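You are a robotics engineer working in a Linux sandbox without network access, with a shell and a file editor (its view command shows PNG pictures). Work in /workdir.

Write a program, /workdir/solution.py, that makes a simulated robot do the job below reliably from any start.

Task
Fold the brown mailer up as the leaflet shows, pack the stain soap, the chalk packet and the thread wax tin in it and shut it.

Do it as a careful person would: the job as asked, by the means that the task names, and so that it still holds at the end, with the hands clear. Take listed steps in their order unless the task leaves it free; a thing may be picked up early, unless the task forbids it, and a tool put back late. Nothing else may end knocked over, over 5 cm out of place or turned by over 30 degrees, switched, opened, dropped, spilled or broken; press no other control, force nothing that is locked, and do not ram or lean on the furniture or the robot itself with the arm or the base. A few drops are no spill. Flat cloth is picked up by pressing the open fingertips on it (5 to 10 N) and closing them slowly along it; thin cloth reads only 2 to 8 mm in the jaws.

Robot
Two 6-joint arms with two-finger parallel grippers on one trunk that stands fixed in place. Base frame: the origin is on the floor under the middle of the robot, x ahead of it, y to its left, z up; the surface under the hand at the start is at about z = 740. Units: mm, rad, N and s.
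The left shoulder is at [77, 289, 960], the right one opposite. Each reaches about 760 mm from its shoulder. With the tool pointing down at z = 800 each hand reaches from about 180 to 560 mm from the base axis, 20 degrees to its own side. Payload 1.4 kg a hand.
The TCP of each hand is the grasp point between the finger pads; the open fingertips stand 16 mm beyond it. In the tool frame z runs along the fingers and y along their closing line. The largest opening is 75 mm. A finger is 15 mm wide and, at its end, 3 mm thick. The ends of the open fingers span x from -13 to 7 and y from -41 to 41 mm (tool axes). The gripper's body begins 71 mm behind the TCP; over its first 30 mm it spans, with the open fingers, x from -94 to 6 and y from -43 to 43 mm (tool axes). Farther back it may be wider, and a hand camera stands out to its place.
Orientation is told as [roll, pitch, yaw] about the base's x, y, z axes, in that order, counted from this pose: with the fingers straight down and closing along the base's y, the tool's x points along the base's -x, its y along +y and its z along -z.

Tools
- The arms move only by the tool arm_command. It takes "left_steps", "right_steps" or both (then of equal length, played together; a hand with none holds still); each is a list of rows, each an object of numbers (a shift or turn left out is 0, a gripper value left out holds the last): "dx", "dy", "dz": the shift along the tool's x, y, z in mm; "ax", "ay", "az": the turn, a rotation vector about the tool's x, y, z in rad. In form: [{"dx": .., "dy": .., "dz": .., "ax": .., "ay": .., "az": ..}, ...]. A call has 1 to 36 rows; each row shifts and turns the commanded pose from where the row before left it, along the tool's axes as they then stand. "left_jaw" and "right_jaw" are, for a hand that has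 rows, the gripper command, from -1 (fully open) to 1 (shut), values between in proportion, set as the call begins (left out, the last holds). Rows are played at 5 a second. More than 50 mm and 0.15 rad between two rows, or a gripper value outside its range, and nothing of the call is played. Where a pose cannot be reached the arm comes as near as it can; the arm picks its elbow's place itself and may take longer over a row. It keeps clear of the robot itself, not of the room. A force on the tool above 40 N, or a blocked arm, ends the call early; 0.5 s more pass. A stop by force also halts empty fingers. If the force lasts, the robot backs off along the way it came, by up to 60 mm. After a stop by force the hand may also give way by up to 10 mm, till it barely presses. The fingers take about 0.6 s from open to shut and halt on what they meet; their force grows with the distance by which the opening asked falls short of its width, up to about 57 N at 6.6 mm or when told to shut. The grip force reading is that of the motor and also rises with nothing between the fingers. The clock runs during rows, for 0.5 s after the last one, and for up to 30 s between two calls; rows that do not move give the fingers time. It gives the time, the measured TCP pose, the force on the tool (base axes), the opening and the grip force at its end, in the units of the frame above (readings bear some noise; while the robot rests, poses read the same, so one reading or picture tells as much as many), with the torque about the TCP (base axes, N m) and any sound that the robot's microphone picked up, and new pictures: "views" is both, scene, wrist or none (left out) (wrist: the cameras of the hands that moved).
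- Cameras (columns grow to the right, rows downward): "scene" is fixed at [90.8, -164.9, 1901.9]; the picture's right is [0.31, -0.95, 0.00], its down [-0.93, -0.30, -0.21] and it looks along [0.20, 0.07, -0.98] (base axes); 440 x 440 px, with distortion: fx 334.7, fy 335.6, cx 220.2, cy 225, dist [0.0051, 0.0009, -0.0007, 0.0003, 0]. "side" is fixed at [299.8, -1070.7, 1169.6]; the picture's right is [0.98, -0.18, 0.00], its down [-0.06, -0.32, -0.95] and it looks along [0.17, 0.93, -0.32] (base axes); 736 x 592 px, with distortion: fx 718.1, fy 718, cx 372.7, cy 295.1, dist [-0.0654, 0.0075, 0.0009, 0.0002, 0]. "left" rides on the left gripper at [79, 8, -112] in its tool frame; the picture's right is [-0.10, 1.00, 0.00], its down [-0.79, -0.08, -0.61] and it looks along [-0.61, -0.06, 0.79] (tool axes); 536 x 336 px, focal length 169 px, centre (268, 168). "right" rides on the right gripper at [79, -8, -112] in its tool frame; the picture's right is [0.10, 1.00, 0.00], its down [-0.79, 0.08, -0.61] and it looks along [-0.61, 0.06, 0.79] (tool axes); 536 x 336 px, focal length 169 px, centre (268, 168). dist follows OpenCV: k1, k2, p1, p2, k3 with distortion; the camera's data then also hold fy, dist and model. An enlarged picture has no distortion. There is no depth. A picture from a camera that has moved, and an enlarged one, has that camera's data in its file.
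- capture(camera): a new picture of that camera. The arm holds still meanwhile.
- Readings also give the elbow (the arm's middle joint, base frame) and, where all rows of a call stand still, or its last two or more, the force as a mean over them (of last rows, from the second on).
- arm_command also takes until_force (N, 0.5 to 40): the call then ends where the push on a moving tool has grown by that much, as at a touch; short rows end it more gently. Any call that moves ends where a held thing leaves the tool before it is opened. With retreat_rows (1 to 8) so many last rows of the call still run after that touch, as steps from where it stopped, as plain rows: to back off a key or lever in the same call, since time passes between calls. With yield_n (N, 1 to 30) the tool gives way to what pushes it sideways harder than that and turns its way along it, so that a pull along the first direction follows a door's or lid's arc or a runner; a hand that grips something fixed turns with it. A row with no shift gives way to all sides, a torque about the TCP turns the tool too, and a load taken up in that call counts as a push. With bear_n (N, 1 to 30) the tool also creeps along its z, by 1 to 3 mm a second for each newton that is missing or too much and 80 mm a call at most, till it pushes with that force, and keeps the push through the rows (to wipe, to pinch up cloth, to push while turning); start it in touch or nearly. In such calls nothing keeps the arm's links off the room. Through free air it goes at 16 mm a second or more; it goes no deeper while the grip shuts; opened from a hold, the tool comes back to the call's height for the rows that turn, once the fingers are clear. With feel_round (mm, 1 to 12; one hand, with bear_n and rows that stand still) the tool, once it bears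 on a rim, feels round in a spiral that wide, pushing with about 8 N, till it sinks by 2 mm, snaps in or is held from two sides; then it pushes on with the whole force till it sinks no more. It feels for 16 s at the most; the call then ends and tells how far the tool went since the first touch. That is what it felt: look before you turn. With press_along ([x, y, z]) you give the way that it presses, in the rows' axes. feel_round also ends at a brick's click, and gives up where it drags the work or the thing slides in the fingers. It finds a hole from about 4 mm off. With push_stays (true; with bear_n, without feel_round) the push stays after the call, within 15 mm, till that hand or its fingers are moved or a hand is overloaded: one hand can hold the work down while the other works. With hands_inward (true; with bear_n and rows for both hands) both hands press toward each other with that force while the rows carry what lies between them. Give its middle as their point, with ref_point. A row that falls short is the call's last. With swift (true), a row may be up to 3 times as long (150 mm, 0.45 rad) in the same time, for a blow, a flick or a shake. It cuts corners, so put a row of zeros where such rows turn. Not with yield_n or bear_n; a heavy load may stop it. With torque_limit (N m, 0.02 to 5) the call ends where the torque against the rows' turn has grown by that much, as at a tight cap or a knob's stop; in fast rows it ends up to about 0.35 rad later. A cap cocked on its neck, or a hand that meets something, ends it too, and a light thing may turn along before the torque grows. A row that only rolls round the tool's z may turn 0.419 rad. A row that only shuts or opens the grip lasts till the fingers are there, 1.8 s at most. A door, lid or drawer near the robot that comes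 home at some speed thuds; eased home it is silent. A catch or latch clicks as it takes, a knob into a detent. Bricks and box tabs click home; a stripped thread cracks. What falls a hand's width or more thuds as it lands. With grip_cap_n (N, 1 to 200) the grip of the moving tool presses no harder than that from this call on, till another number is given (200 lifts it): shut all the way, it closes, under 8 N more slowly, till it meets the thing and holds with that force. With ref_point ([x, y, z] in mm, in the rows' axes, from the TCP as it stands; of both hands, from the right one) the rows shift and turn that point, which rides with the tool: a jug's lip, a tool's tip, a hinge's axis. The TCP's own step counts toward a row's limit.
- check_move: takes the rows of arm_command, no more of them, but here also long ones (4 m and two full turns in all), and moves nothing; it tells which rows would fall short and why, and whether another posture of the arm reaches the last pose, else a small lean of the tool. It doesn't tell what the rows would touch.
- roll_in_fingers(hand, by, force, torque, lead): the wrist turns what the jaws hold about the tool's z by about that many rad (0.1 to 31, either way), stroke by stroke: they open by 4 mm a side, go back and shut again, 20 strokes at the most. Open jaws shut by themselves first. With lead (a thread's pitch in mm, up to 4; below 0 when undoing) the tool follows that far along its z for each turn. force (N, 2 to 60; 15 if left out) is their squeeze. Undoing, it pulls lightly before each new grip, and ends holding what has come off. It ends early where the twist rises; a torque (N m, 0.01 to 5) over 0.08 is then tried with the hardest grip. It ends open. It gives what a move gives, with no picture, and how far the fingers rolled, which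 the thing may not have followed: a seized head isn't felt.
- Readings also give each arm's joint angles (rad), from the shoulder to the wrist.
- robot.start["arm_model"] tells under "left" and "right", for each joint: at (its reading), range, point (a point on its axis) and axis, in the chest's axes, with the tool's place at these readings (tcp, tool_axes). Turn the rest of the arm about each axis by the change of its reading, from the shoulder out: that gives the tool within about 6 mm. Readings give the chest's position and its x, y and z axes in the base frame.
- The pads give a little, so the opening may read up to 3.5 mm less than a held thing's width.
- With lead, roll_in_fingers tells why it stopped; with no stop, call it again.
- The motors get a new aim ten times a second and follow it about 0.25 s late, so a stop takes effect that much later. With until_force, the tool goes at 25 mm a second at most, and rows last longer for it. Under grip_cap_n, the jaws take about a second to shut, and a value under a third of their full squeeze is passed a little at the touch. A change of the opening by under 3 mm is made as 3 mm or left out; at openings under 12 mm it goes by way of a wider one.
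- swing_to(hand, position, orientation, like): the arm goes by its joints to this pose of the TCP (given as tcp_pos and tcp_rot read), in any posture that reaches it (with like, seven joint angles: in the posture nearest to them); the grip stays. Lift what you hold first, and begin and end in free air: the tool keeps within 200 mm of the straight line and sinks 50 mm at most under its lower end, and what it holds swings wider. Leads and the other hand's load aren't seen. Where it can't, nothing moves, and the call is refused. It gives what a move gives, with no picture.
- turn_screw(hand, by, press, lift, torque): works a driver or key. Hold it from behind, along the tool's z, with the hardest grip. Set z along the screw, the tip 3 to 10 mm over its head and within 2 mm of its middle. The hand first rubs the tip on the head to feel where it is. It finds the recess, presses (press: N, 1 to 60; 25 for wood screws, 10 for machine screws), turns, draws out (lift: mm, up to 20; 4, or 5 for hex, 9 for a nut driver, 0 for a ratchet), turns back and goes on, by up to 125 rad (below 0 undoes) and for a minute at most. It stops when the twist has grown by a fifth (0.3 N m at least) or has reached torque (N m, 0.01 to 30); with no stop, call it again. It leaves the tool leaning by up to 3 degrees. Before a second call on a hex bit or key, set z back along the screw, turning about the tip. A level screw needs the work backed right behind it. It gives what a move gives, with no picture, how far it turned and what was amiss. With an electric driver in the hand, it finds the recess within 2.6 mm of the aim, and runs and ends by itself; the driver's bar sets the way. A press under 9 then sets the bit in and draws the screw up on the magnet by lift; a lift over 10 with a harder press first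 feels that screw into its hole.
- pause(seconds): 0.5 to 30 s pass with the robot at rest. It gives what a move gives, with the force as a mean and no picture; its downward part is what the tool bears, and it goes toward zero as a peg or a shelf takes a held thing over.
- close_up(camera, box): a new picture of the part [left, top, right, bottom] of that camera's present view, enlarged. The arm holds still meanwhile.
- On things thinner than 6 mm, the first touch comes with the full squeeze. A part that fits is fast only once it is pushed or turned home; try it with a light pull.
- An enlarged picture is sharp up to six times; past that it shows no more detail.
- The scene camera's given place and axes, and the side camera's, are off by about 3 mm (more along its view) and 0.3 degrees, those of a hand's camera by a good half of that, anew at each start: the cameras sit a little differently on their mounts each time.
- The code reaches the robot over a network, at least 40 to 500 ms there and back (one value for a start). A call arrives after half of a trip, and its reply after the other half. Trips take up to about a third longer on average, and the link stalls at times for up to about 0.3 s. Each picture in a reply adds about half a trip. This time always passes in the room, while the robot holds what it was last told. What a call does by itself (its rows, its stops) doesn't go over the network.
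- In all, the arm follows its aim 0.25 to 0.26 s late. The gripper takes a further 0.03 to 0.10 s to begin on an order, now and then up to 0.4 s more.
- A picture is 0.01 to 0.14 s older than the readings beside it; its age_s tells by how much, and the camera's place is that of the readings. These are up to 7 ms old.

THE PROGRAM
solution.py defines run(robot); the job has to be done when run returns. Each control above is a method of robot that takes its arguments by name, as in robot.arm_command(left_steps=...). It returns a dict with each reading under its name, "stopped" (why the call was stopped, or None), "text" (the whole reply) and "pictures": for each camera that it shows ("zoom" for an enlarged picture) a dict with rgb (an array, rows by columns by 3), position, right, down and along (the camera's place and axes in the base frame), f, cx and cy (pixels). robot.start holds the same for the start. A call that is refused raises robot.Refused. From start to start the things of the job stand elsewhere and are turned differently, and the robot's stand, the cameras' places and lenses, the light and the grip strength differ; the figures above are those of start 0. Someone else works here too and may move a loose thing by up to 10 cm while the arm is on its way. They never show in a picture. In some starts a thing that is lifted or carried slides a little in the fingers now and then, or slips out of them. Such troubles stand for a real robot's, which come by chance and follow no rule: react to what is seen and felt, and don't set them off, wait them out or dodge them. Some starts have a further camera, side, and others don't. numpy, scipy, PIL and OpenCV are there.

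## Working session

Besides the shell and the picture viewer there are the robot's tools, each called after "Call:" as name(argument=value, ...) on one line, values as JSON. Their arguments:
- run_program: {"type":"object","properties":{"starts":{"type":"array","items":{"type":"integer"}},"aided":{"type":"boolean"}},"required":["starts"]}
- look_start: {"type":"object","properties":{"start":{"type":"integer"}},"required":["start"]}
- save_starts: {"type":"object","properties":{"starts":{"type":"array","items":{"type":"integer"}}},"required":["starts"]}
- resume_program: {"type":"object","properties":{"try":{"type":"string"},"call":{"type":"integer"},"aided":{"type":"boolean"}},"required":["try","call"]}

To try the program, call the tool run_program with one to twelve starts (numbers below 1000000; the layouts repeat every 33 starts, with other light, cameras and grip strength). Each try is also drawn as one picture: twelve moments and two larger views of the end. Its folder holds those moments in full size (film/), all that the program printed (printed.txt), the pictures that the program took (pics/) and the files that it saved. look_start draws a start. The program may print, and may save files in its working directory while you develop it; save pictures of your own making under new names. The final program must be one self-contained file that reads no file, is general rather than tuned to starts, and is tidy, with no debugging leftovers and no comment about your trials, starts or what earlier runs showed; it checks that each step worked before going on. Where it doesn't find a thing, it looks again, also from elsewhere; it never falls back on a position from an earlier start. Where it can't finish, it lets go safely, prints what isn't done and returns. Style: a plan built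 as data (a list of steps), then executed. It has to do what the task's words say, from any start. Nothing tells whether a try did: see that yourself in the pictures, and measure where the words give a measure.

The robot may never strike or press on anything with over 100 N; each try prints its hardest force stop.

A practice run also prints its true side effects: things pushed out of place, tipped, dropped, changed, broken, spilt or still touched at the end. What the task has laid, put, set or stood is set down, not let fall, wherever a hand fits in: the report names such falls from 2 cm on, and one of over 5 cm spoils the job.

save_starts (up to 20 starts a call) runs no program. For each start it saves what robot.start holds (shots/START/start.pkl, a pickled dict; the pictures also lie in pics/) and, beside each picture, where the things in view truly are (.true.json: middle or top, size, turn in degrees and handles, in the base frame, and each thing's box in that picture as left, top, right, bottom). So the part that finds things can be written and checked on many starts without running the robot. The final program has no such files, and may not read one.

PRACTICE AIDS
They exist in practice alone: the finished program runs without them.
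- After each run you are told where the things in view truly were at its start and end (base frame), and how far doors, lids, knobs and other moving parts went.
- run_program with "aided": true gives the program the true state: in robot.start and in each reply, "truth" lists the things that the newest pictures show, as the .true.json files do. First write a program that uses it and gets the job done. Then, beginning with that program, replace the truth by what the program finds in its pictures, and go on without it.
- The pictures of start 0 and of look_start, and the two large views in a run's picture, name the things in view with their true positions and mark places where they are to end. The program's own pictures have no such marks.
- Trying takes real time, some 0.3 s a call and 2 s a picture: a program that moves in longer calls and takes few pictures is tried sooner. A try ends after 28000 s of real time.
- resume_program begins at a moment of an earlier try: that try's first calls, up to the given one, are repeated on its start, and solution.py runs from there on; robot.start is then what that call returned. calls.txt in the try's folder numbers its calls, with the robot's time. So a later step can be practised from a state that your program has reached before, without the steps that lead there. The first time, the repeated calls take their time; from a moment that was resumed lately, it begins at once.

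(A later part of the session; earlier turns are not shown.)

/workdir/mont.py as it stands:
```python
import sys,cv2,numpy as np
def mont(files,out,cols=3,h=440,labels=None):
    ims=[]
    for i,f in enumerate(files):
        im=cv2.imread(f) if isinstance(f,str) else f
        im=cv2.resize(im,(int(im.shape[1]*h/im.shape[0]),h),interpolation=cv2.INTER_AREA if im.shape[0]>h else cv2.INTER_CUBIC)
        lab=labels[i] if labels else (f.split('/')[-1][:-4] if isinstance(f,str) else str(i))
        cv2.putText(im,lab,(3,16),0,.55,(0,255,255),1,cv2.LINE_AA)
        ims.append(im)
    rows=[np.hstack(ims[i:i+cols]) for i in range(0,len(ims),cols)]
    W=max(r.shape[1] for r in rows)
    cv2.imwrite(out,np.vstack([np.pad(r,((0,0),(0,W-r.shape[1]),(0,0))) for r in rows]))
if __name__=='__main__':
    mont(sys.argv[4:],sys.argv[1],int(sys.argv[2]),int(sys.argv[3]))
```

View /workdir/v/a.png

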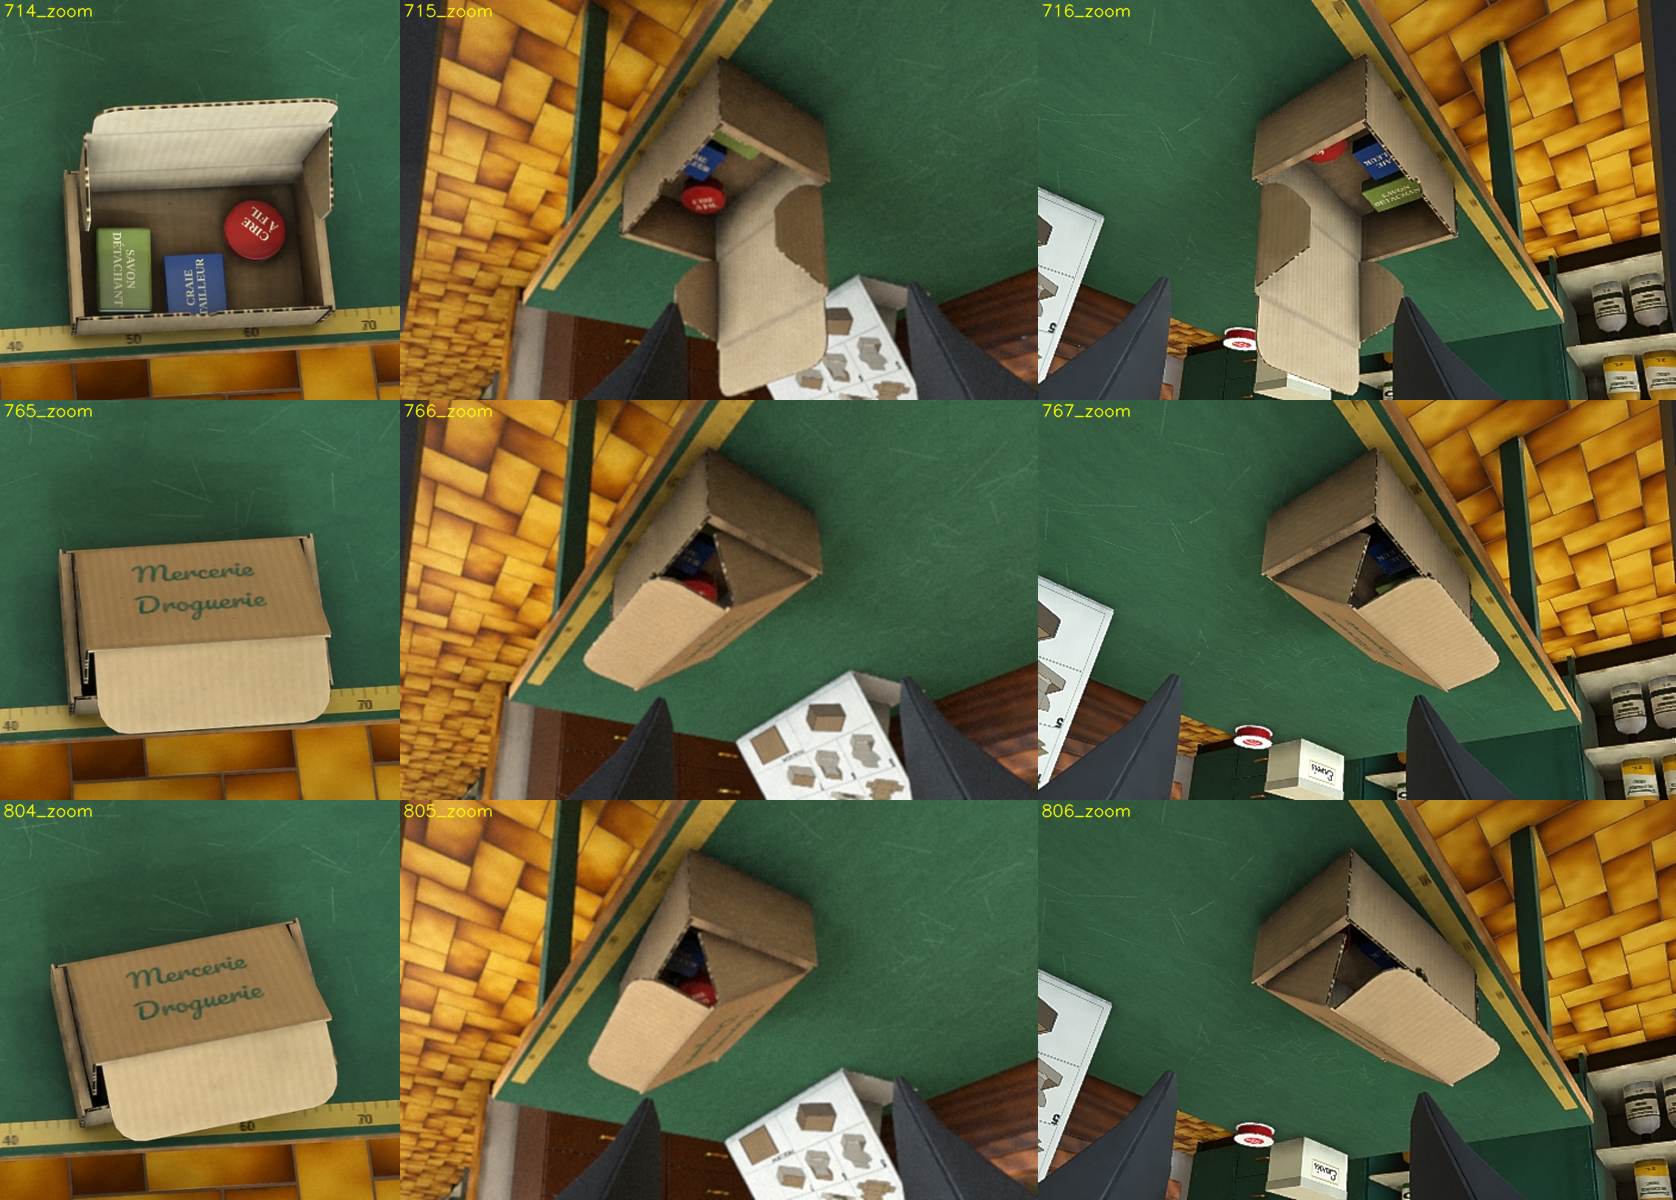

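View /workdir/v/b.png

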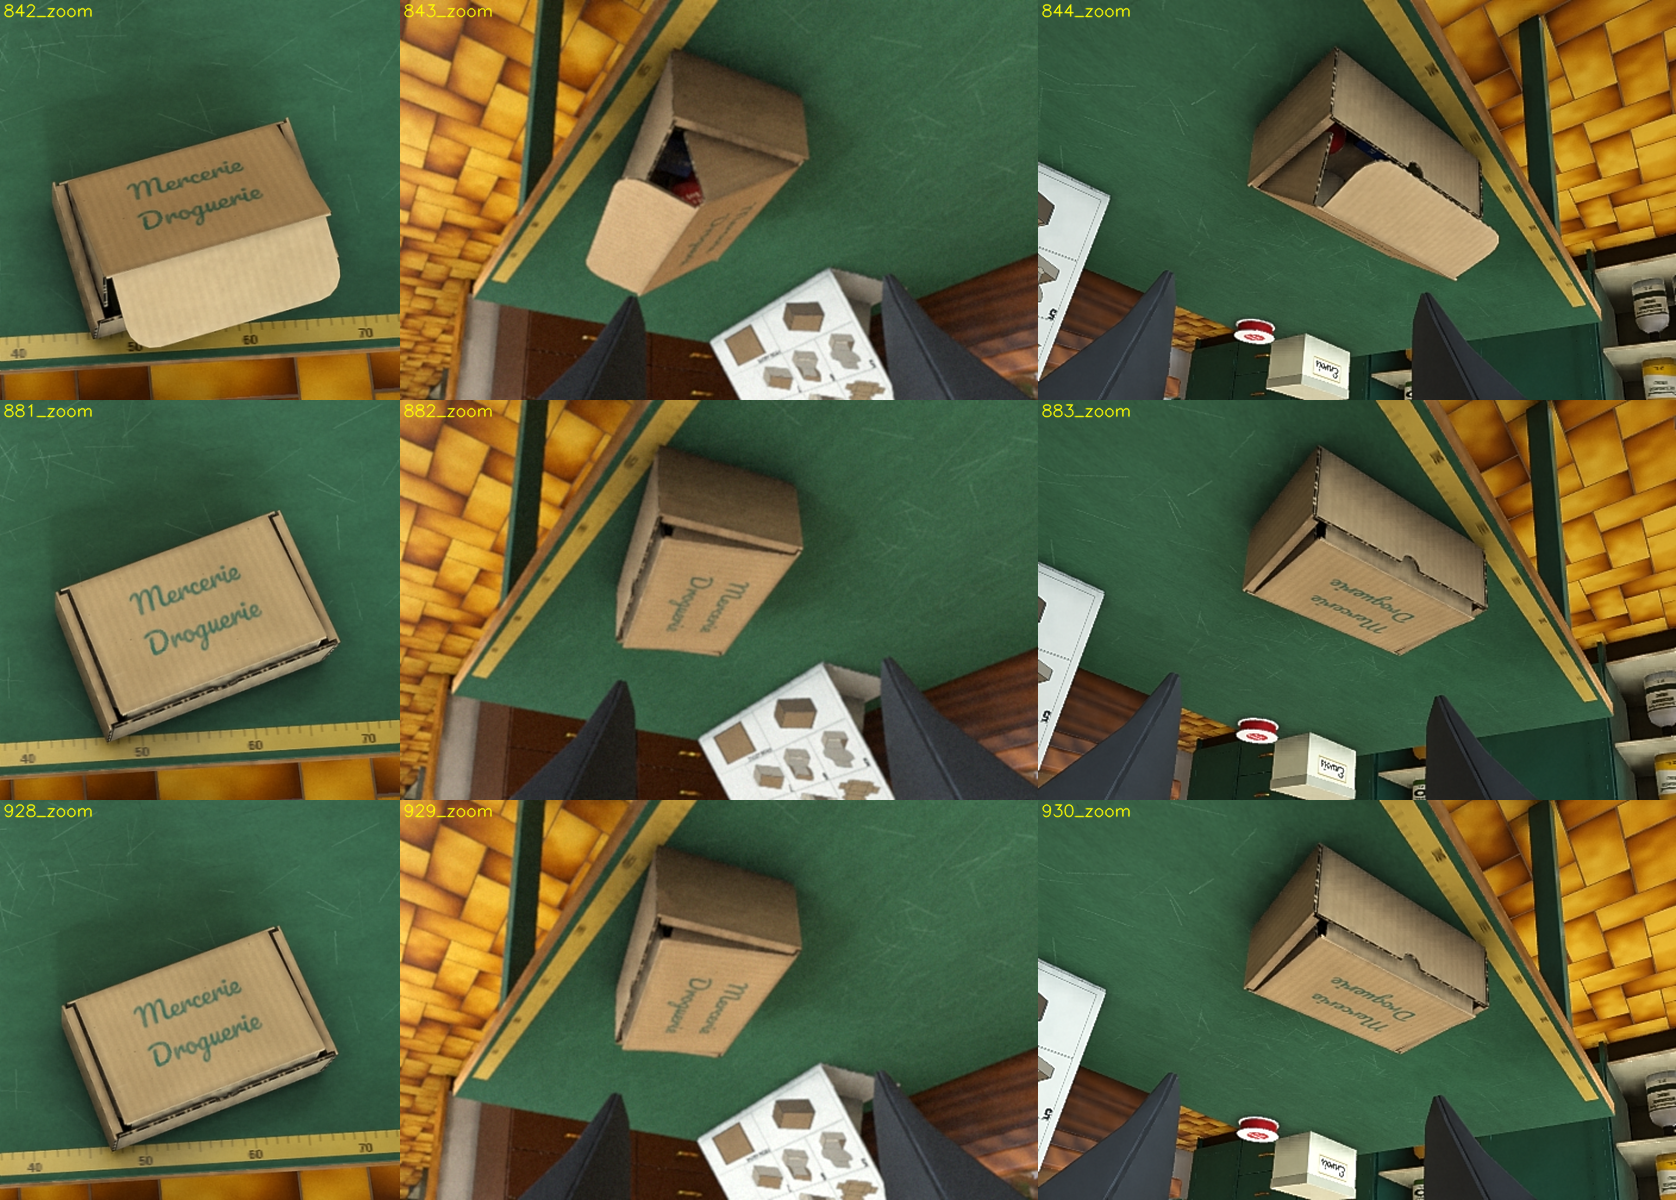

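```bash
cd /workdir && P=runs/145_start149/pics; ls $P | grep png | sed 's/_zoom.png//' | tr '\n' ' ' | tail -c 900; echo; python3 mont.py v/a.png 3 500 $P/655_zoom.png $P/656_zoom.png $P/657_zoom.png $P/695_zoom.png $P/696_zoom.png $P/697_zoom.png; cat src/60_items.py src/80_plan.py src/90_run.py
```

```text
00_side.png 005_scene.png 006 008_left.png 011_left.png 013_left.png 016_left.png 018_left.png 021_left.png 023_left.png 028 030_right.png 033_right.png 035_right.png 038_right.png 040_right.png 043_right.png 045_right.png 050 053_left.png 070_left.png 073_left.png 084_scene.png 086_left.png 103_left.png 108 117 118 128 137 146 149_left.png 151_left.png 153_left.png 156_left.png 157 159_right.png 161_right.png 164_right.png 166_right.png 167 188 189 190 207 208 209 235 236 237 257 258 259 276 277 278 334 335 336 391 392 393 450 451 452 504 505 506 507 508 509 511_left.png 535_left.png 540 541 542 543 544 545 547_left.png 571_left.png 576 577 578 579_scene.png 580 581 582 584_right.png 607_right.png 612 613 614 615 616 617 655 656 657 695 696 697 714 715 716 765 766 767 768 769 770 804 805 806 807 808 809 842 843 844 845 847 848 881 882 883 884 885 886 905 906 907 908 909 910 928 929 930 


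# ---- handling the things

GRASP_HEIGHT = 7
SEARCH_SIGHTS = [WATCH, ASIDE, (330, 330, 980, 0, 15, 0), (300, 130, 1000, -30, 15, -30), (300, 260, 960, -90, 0, 0),
                 (270, 340, 960, 100, 0, 0), (270, 500, 960, 100, 0, 0), (480, 380, 1000, 0, 25, 0)]


def spot_item(work, item):
    """Where a thing lies; if that is not known, look for it with all cameras, and with the hands moved about."""
    for sight, camera in product(SEARCH_SIGHTS, CAMERAS):
        if not work.places.get(item):
            work.park(sight)
            work.places[item] = work.table.search(work.body.view(camera), item)
    if not work.places[item]:
        raise Failed(f"the {item.name} is not to be seen")
    return work.places[item]


def glance(work, hand, item, near, hidden=0, under=0):
    """Look for a thing near a pose through a hand's camera.

    `hidden` mm of it may be out of sight, and it may lie on something `under` mm high.
    """
    work.places[item] = find_item(work.body.view(hand), item._replace(height=item.height + under),
                                  near.p[:2] - 160, near.p[:2] + 160, 16 + hidden)
    return work.places[item]


def neighbours(work, item):
    return [(i, pose) for i, pose in work.places.items() if pose and i != item]


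def hand_for(pose):
    return "left" if pose.p[1] > 0 else "right"


def hover(grasp):
    return Waypoint(grasp.shifted(45 * Z - 55 * grasp.r[:, 2]))


def plan_grasp(work, item, pose, packing):
    """The grasp across a thing's width: at its packing lean, or at any lean and a little askew. None if there is none."""
    if packing and pose.p[0] < 270:
        return None
    hand = hand_for(pose)
    arm, outward = work.arms[hand], azimuth(from_shoulder(hand, pose.p))
    if item.length == item.width:
        choices = [(abs(off) / 3, outward + off, 0) for off in (0, 30, -30, 60, -60)]
    else:
        quarters = (0, 90, 180, 270) if item.length < 60 else (0, 180)
        choices = [(abs(wrap(pose.yaw + quarter - outward)) / 10 + abs(skew), pose.yaw + quarter + skew, skew)
                   for quarter, skew in product(quarters, (0,) if packing else (0, 10, -10, 18, -18))]
    leans = [item.lean] if packing else [item.lean, -15, 0, 10, 20, 30, 41]
    for _, yaw, _, lean in sorted((cost + abs(lean - item.lean) / 8, yaw, skew, lean)
                                  for (cost, yaw, skew), lean in product(choices, leans)):
        grasp = Pose(pose.p + GRASP_HEIGHT * Z, facing(yaw, lean, yaw))
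        fingers = grasp([(x, y, 0) for x in (-12, 6) for y in (-44, 44)])
        if all(gap_to(i, p, fingers).min() > 3 for i, p in neighbours(work, item)) \
                and min(arm.slack(grasp), arm.slack(hover(grasp).pose)) > 8:
            return grasp
    return None


def pick(work, item, packing):
    """Take a thing after a last look through the hand's camera.

    Returns the hand and its pose in the thing's frame, or None if the thing does not lie as it was thought to.
    """
    hand, planned = hand_for(work.places[item]), plan_grasp(work, item, work.places[item], packing)
    work.park(hands=[other(hand)])
    work.body.travel({hand: [hover(planned)]}, jaws={hand: 75}, rest=6)
    pose = glance(work, hand, item, planned)
    grasp = pose and plan_grasp(work, item, pose, packing)
    if not grasp or np.linalg.norm(planned.twist_to(grasp) / np.repeat((25, 0.6), 3)) > 1:
        return None
    work.places[item] = None
    work.body.follow(hand, [Waypoint(grasp.shifted(up * Z - back * grasp.r[:, 2]))
                            for up, back in ((35, 20), (28, 5), (18, 0), (8, 0), (0, 0))])
    work.body.grip(hand, 0, rest=6, grip_cap_n=25)
    work.laden.add(hand)
    check_held(work, hand, item)
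    return hand, Pose(GRASP_HEIGHT * Z, turn(Z, 90 - azimuth(grasp.r[:, 1])) @ grasp.r)


def check_held(work, hand, item):
    if not item.width - 6 < work.arms[hand].width < item.width + 20:
        work.laden.discard(hand)
        raise Failed(f"the {item.name} is not between the fingers")


def carry(work, hand, item, waypoints, step=25):
    """Take a held thing from waypoint to waypoint, giving the robot's beam a berth."""
    arm = work.arms[hand]
    for waypoint in waypoints:
        way = [next((p for p in (pose.shifted(x * X) for x in range(0, 91, 10)) if arm.slack(p) > 6), pose)
               for pose in between(arm.goal, [waypoint.pose], 50, 0.2)[:-1]]
        work.body.move({hand: [*map(Waypoint, way), waypoint]}, step)
        check_held(work, hand, item)


def drag(work, item, swept):
    """Draw a thing that is too far off or too near for a grasp to where it can be taken.

    The fingertips hook behind it; where they do not reach so far, they bear on its top.
    """
    pose = work.places[item]
    hand = hand_for(pose)
    out = from_shoulder(hand, pose.p)
    pull, r = X, facing(0, np.interp(pose.p[0], (160, 190), (-24, -14)), 0)
    if np.linalg.norm(out) > 400:
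        pull = -vec(*unit(out), 0)
        r = turn(np.cross(Z, pull), np.clip((np.linalg.norm(out) - 420) / 4.5, 20, 60)) @ facing(azimuth(out) - 90 * side(hand))
    way = pose.p + np.outer(range(-40, 121, 20), pull)
    for neighbour, place in neighbours(work, item):
        if gap_to(neighbour, place, way).min() < 55 and plan_grasp(work, neighbour, place, False):
            set_aside(work, neighbour, np.r_[swept, way + 25 * np.cross(pull, Z), way - 25 * np.cross(pull, Z)])
    work.park(hands=[other(hand)])
    work.body.travel({hand: [hover(Pose(pose.p + item.height * Z - 20 * pull, r))]}, jaws={hand: 75}, rest=6)
    seen = glance(work, hand, item, pose)
    if seen and np.linalg.norm(seen.p - pose.p) < 25:
        top, work.places[item] = seen.p + item.height * Z, None
        start = next((point for point in top - np.outer(range(50, 0, -8), pull)
                      if work.arms[hand].slack(Pose(point, r)) > 8 and work.table.room(point) > 25), top)
        work.body.follow(hand, [Waypoint(Pose(start + up * Z - back * r[:, 2], r)) for up, back in ((25, 20), (15, 5), (6, 0))],
                         jaws={hand: 0})
        work.body.move({hand: [Waypoint(Pose(start, r), -4 * Z), Waypoint(Pose(top + 90 * pull, r), 3 * pull - 4 * Z)]}, 8)
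        work.withdraw(hand, 60)


def swept_points(work):
    """Points of the table that the mailer will pass over or stand on."""
    first, second = raising_place(work.table), working_place(work.table)
    poses = plan_slide(work.table, work.box, first)[::2] + slide_path(first, second, second.yaw - first.yaw)[::2]
    fingers = [first([(40, -160, 0), (-10, 350, 0)]), second([(-300, -10, 0), (300, -10, 0)])]
    return np.concatenate(fingers + [pose(np.r_[BLANK_RIM[0][::5], PRESS_SPOTS[::4]]) for pose in poses + [first, second]])


def waiting_place(work, item, hand, grip, swept):
    """A free place for a thing, where the hand that holds it can put it down and later take it for packing."""
    spots = np.array([(x, -side(hand) * y, TABLE) for x, y in product(range(290, 620, 15), range(290, 560, 15))])
    gaps = [np.linalg.norm(spots[:, None] - swept, axis=-1).min(1) - 75, work.table.room(spots) - 130,
            work.table.inset(spots) - 50, spots[:, 0] - work.table.low[0] - 85]
    gaps += [np.linalg.norm(spots - pose.p, axis=1) - 105 for _, pose in neighbours(work, item)]
    merit = np.minimum(np.min(gaps, 0), 15) - np.abs(np.linalg.norm(from_shoulder(hand, spots), axis=1) - 350) / 30 \
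        - np.linalg.norm(spots - work.arms[hand].goal.p, axis=1) / 60
    for spot, askew in product(spots[np.argsort(-merit)[:60]], (0, 35, 60)):
        pose = on_table(*spot[:2], azimuth(from_shoulder(hand, spot)) + askew * side(hand))
        if work.arms[hand].slack((pose * grip).shifted((-15, 0, 28))) > 10 and plan_grasp(work, item, pose.shifted(-15 * X), True):
            return pose
    raise Failed(f"there is no free place for the {item.name}")


def set_aside(work, item, swept):
    """See to it that a thing lies clear of the swept points, where it can be taken for packing."""
    gap = 35
    for _ in range(7):
        pose = spot_item(work, item)
        if gap_to(item, pose, swept).min() > gap and plan_grasp(work, item, pose, True):
            return
        if plan_grasp(work, item, pose, False) is None:
            drag(work, item, swept)
        elif taken := pick(work, item, False):
            hand, grip = taken
            place = waiting_place(work, item, hand, grip, swept)
            down, held = Waypoint(place * grip), work.arms[hand].goal
            carry(work, hand, item, [Waypoint(held.shifted(24 * Z - 8 * held.r[:, 2])), down.shifted(28 * Z)])
            carry(work, hand, item, [down.shifted(6 * Z), Waypoint(down.pose, -3 * Z)], 6)
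            work.withdraw(hand, 70, 75)
            work.laden.clear()
            glance(work, hand, item, place)
            gap = 10
    raise Failed(f"the {item.name} does not get to a free place")


def clear_table(work):
    places = {item: spot_item(work, item) for item in ITEMS}
    swept = swept_points(work)
    for item in sorted(ITEMS, key=lambda i: np.linalg.norm(from_shoulder(hand_for(places[i]), places[i].p))):
        set_aside(work, item, swept)
    work.look()


def packed(work, item):
    return (np.abs(work.box.inverse()(spot_item(work, item).p)[:2]) < (85, 50)).all()


def set_down(work, hand, item, down, heights):
    """Lower a held thing on to the mailer's floor, let go of it there and look at it from above."""
    work.body.follow(hand, [down.shifted(h * Z) for h in heights])
    check_held(work, hand, item)
    work.body.move({hand: [Waypoint(down.pose, -3 * Z)]}, 3, rest=1)
    work.body.move({hand: [down]})
    work.body.grip(hand, work.arms[hand].width + 11, grip_cap_n=200)
    work.laden.clear()
    work.retakes[item] = 0
    work.body.move({hand: [down.shifted(25 * Z), down.shifted(90 * Z)]}, 15)
    work.body.grip(hand, 75)
    glance(work, hand, item, down.pose, 22)


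def bring_in(work, item):
    """Set a thing on the mailer's floor; next to a side wall it goes down on its inner edge first."""
    for _ in range(4):
        set_aside(work, item, work.box([(x, y, 0) for x in range(-100, 101, 25) for y in range(-60, 61, 30)]))
        work.look()
        if taken := pick(work, item, True):
            break
    else:
        raise Failed(f"the {item.name} is not where a hand can take it")
    hand, grip = taken
    s, held = side(hand), work.arms[hand].goal
    flat = Pose((*item.spot, CARD), turn(Z, 90))
    down = Waypoint(work.box * hinge(flat.p + np.sign(item.roll) * item.width / 2 * X, Y, item.roll) * flat * grip)
    low, beside = (Waypoint(work.box * Pose(spot, flat.r) * grip) for spot in ((225 * s, -5, 32), (215 * s, -45, 95)))
    above = Waypoint(work.box * Pose((item.spot[0], min(item.spot[1], -15), 95), flat.r) * grip)
    work.retakes[item] = 3
    carry(work, hand, item, [Waypoint(held.shifted(28 * Z)), low, beside, above, down.shifted(80 * Z)])
    set_down(work, hand, item, down, (65, 50, 36, 26, 14, 5))
    work.body.move({hand: [above, beside]}, 15)


def retake(work, item):
    """Take up a thing that has slipped out of the fingers into the mailer, and set it down in its own third of the floor."""
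    def astride(x, y, height=0, back=0):
        x, y = np.clip((x, y), (-56, -28), (56, 24))
        r = pointing(np.interp(x, (-56, -36, 36, 56), (-14, 0, 0, 14)), np.interp(y, (-28, 24), (11, 38)), -Y)
        return work.tip(vec(x, y, CARD + GRASP_HEIGHT + height) - back * r[:, 2], r)

    pose = work.places[item]
    under = max([i.height for i, place in neighbours(work, item) if gap_to(i, place, pose.p) < 15], default=0)
    x, y, _ = work.box.inverse()(pose.p)
    hand = "right" if x > 0 else "left"
    arm, gate = work.arms[hand], work.tip((200 * side(hand), -45, 130), leaning(hand, 0, 20))
    work.retakes[item] -= 1
    work.body.travel({hand: [gate, astride(x, y, 40, 80)]}, jaws={hand: 75}, rest=3)
    x, y, _ = work.box.inverse()((glance(work, hand, item, pose, 22, under) or pose).p)
    work.places[item] = None
    for back in (80, 60, 46, 34, 24, 15, 7, 0):
        work.body.follow(hand, [astride(x, y, under, back)], jaws={hand: item.width + 18})
        if back < 80 and np.linalg.norm(arm.pose().p - arm.goal.p) > 8:
            raise Failed(f"the fingers do not get down beside the {item.name}")
    work.body.grip(hand, 0, rest=6, grip_cap_n=25)
    work.laden.add(hand)
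    check_held(work, hand, item)
    lane, further = np.clip(item.spot[0], -52, 52), max(y + 5, -15)
    work.body.move({hand: [astride(x, y, 28), astride(lane, further, 28)]}, 8)
    set_down(work, hand, item, astride(lane, further), (22, 12, 5))
    work.body.move({hand: [astride(lane, -15, 110), gate]}, 15)


def pack(work, item):
    if not packed(work, item):
        bring_in(work, item)
    elif work.retakes.get(item):
        retake(work, item)
    work.look()
    if not packed(work, item):
        raise Failed(f"the {item.name} is not in the mailer")


def clear_lane(work):
    """With the fingertips on their tops, draw packed things back from where the tuck is to go down inside the front wall."""
    for _ in range(6):
        work.look("lid")
        lane = work.box([(x, -51, 0) for x in range(-85, 86, 5)])
        seen = [(item, find_item(view, item, work.box.p[:2] - 130, work.box.p[:2] + 130, 30))
                for item, view in product(ITEMS, work.views)]
        close = [(item, pose) for item, pose in seen if pose and gap_to(item, pose, lane).min() < 0]
        if not close:
            return
        item, pose = close[0]
        top = vec(*np.clip(work.box.inverse()(pose.p)[:2], (-65, -30), (65, 0)), CARD + item.height)
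        hand = "right" if top[0] > 0 else "left"
        r = leaning(hand, 0, 15)
        work.hold_side(other(hand), -45)
        work.body.travel({hand: [work.tip((170 * side(hand), -50, 150), r), work.tip(top + (0, -15, 90), r)]}, jaws={hand: 0})
        work.body.follow(hand, [work.tip(top + height * Z, r) for height in (60, 40, 24, 12)])
        work.body.move({hand: [work.tip(top, r), work.tip(top, r, force=-3 * Z)]}, 3)
        work.body.follow(hand, [work.tip(top + back * Y, r, force=2 * Y - 3 * Z) for back in (4, 8, 12)], 3)
        for h in (hand, other(hand)):
            work.withdraw(h)
    print("A packed thing may still lie in the tuck's way.")


# ---------------------------------------------------------------- the plan
# `angles` are the ranges in which creases must be seen after a step; `ready` sees to the mailer's place before it.

Step = namedtuple("Step", "name action arguments angles ready", defaults=((), {}, None))
FLAT, RAISED, UPRIGHT, BENT, SQUARE, SHUT = (-5, 8), (42, 102), (77, 102), (70, 120), (85, 103), (88.5, 103)
EARS = {h: {f"{h} back ear": EAR_IN, f"{h} front ear": EAR_IN} for h in HANDS}
ROLLED = {h: {f"{h} outer": SQUARE, f"{h} top": BENT, f"{h} inner": BENT, **EARS[h]} for h in HANDS}

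PLAN = [
    Step("find the blank", survey),
    *[Step(f"calibrate the {h} arm", calibrate, (h, SIGHTS)) for h in HANDS],
    Step("clear the table round the blank", clear_table),
    Step("slide the blank within reach", slide_blank),
    *[Step(f"refine the {h} arm's calibration", calibrate, (h, CLOSE_SIGHTS), {}, place_askew) for h in HANDS],
    Step("crease the back wall", crease_back, (), {"floor": RAISED, "back": RAISED, "front": (-5, 70)}, place_askew),
    Step("crease the front wall", crease_front, (), {"floor": FLAT, "front": RAISED}),
    Step("fold the front wall up", fold_front, (), {"front": UPRIGHT}, place_askew),
    Step("fold the back wall up", fold_back, (), {"back": UPRIGHT, "lid": (-30, 45)}, place_askew),
    *[Step(f"fold the {h} ears in", fold_ears, (h,), EARS[h], place_square) for h in ("right", "left")],
    *[Step(f"roll the {h} side wall in", roll_side, (h,), ROLLED[h], place_square) for h in ("right", "left")],
    *[Step(f"pack the {item.name}", pack, (item,), {}, place_square) for item in ITEMS],
    Step("make way for the tuck", clear_lane, (), {}, place_square),
    *[Step(f"fold the {h} wing", fold_wing, (h,), {f"{h} wing": SQUARE}, place_square) for h in ("right", "left")],
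    Step("fold the tuck and shut the lid", shut_lid, ("right",), {"lid": SHUT, "tuck": BENT}, place_square),
]


def amiss(work, step):
    """Look at the mailer; what is not as the step asks."""
    work.look(*step.angles)
    faults = [f"the {name} stands at {work.shape[name]:.0f} degrees" for name, (low, high) in step.angles.items()
              if not low <= work.shape[name] <= high]
    return faults + [f"the {h} tabs are not home" for h in HANDS if f"{h} inner" in step.angles and h not in work.latched]


def attempt(work, step):
    """Carry out one step and check it. Returns whether it was done.

    After a trouble the step is begun anew; after several it is enough that the mailer looks as the step asks.
    """
    for again in range(6):
        try:
            if again and work.table and not amiss(work, step) and step.angles and again > 2:
                return True
            if step.ready:
                step.ready(work)
            step.action(work, *step.arguments)
            if step.angles and (faults := amiss(work, step)):
                raise Failed(" and ".join(faults))
            return True
        except (Failed, work.body.robot.Refused) as trouble:
            print(f"Trouble at '{step.name}': {trouble}.")
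            work.let_go()
    return False


def run(robot):
    work = Work(robot)
    for index, step in enumerate(PLAN):
        if not attempt(work, step):
            print("Not done:", "; ".join(step.name for step in PLAN[index:]))
            return
    print("The mailer is folded, packed and shut.")
```

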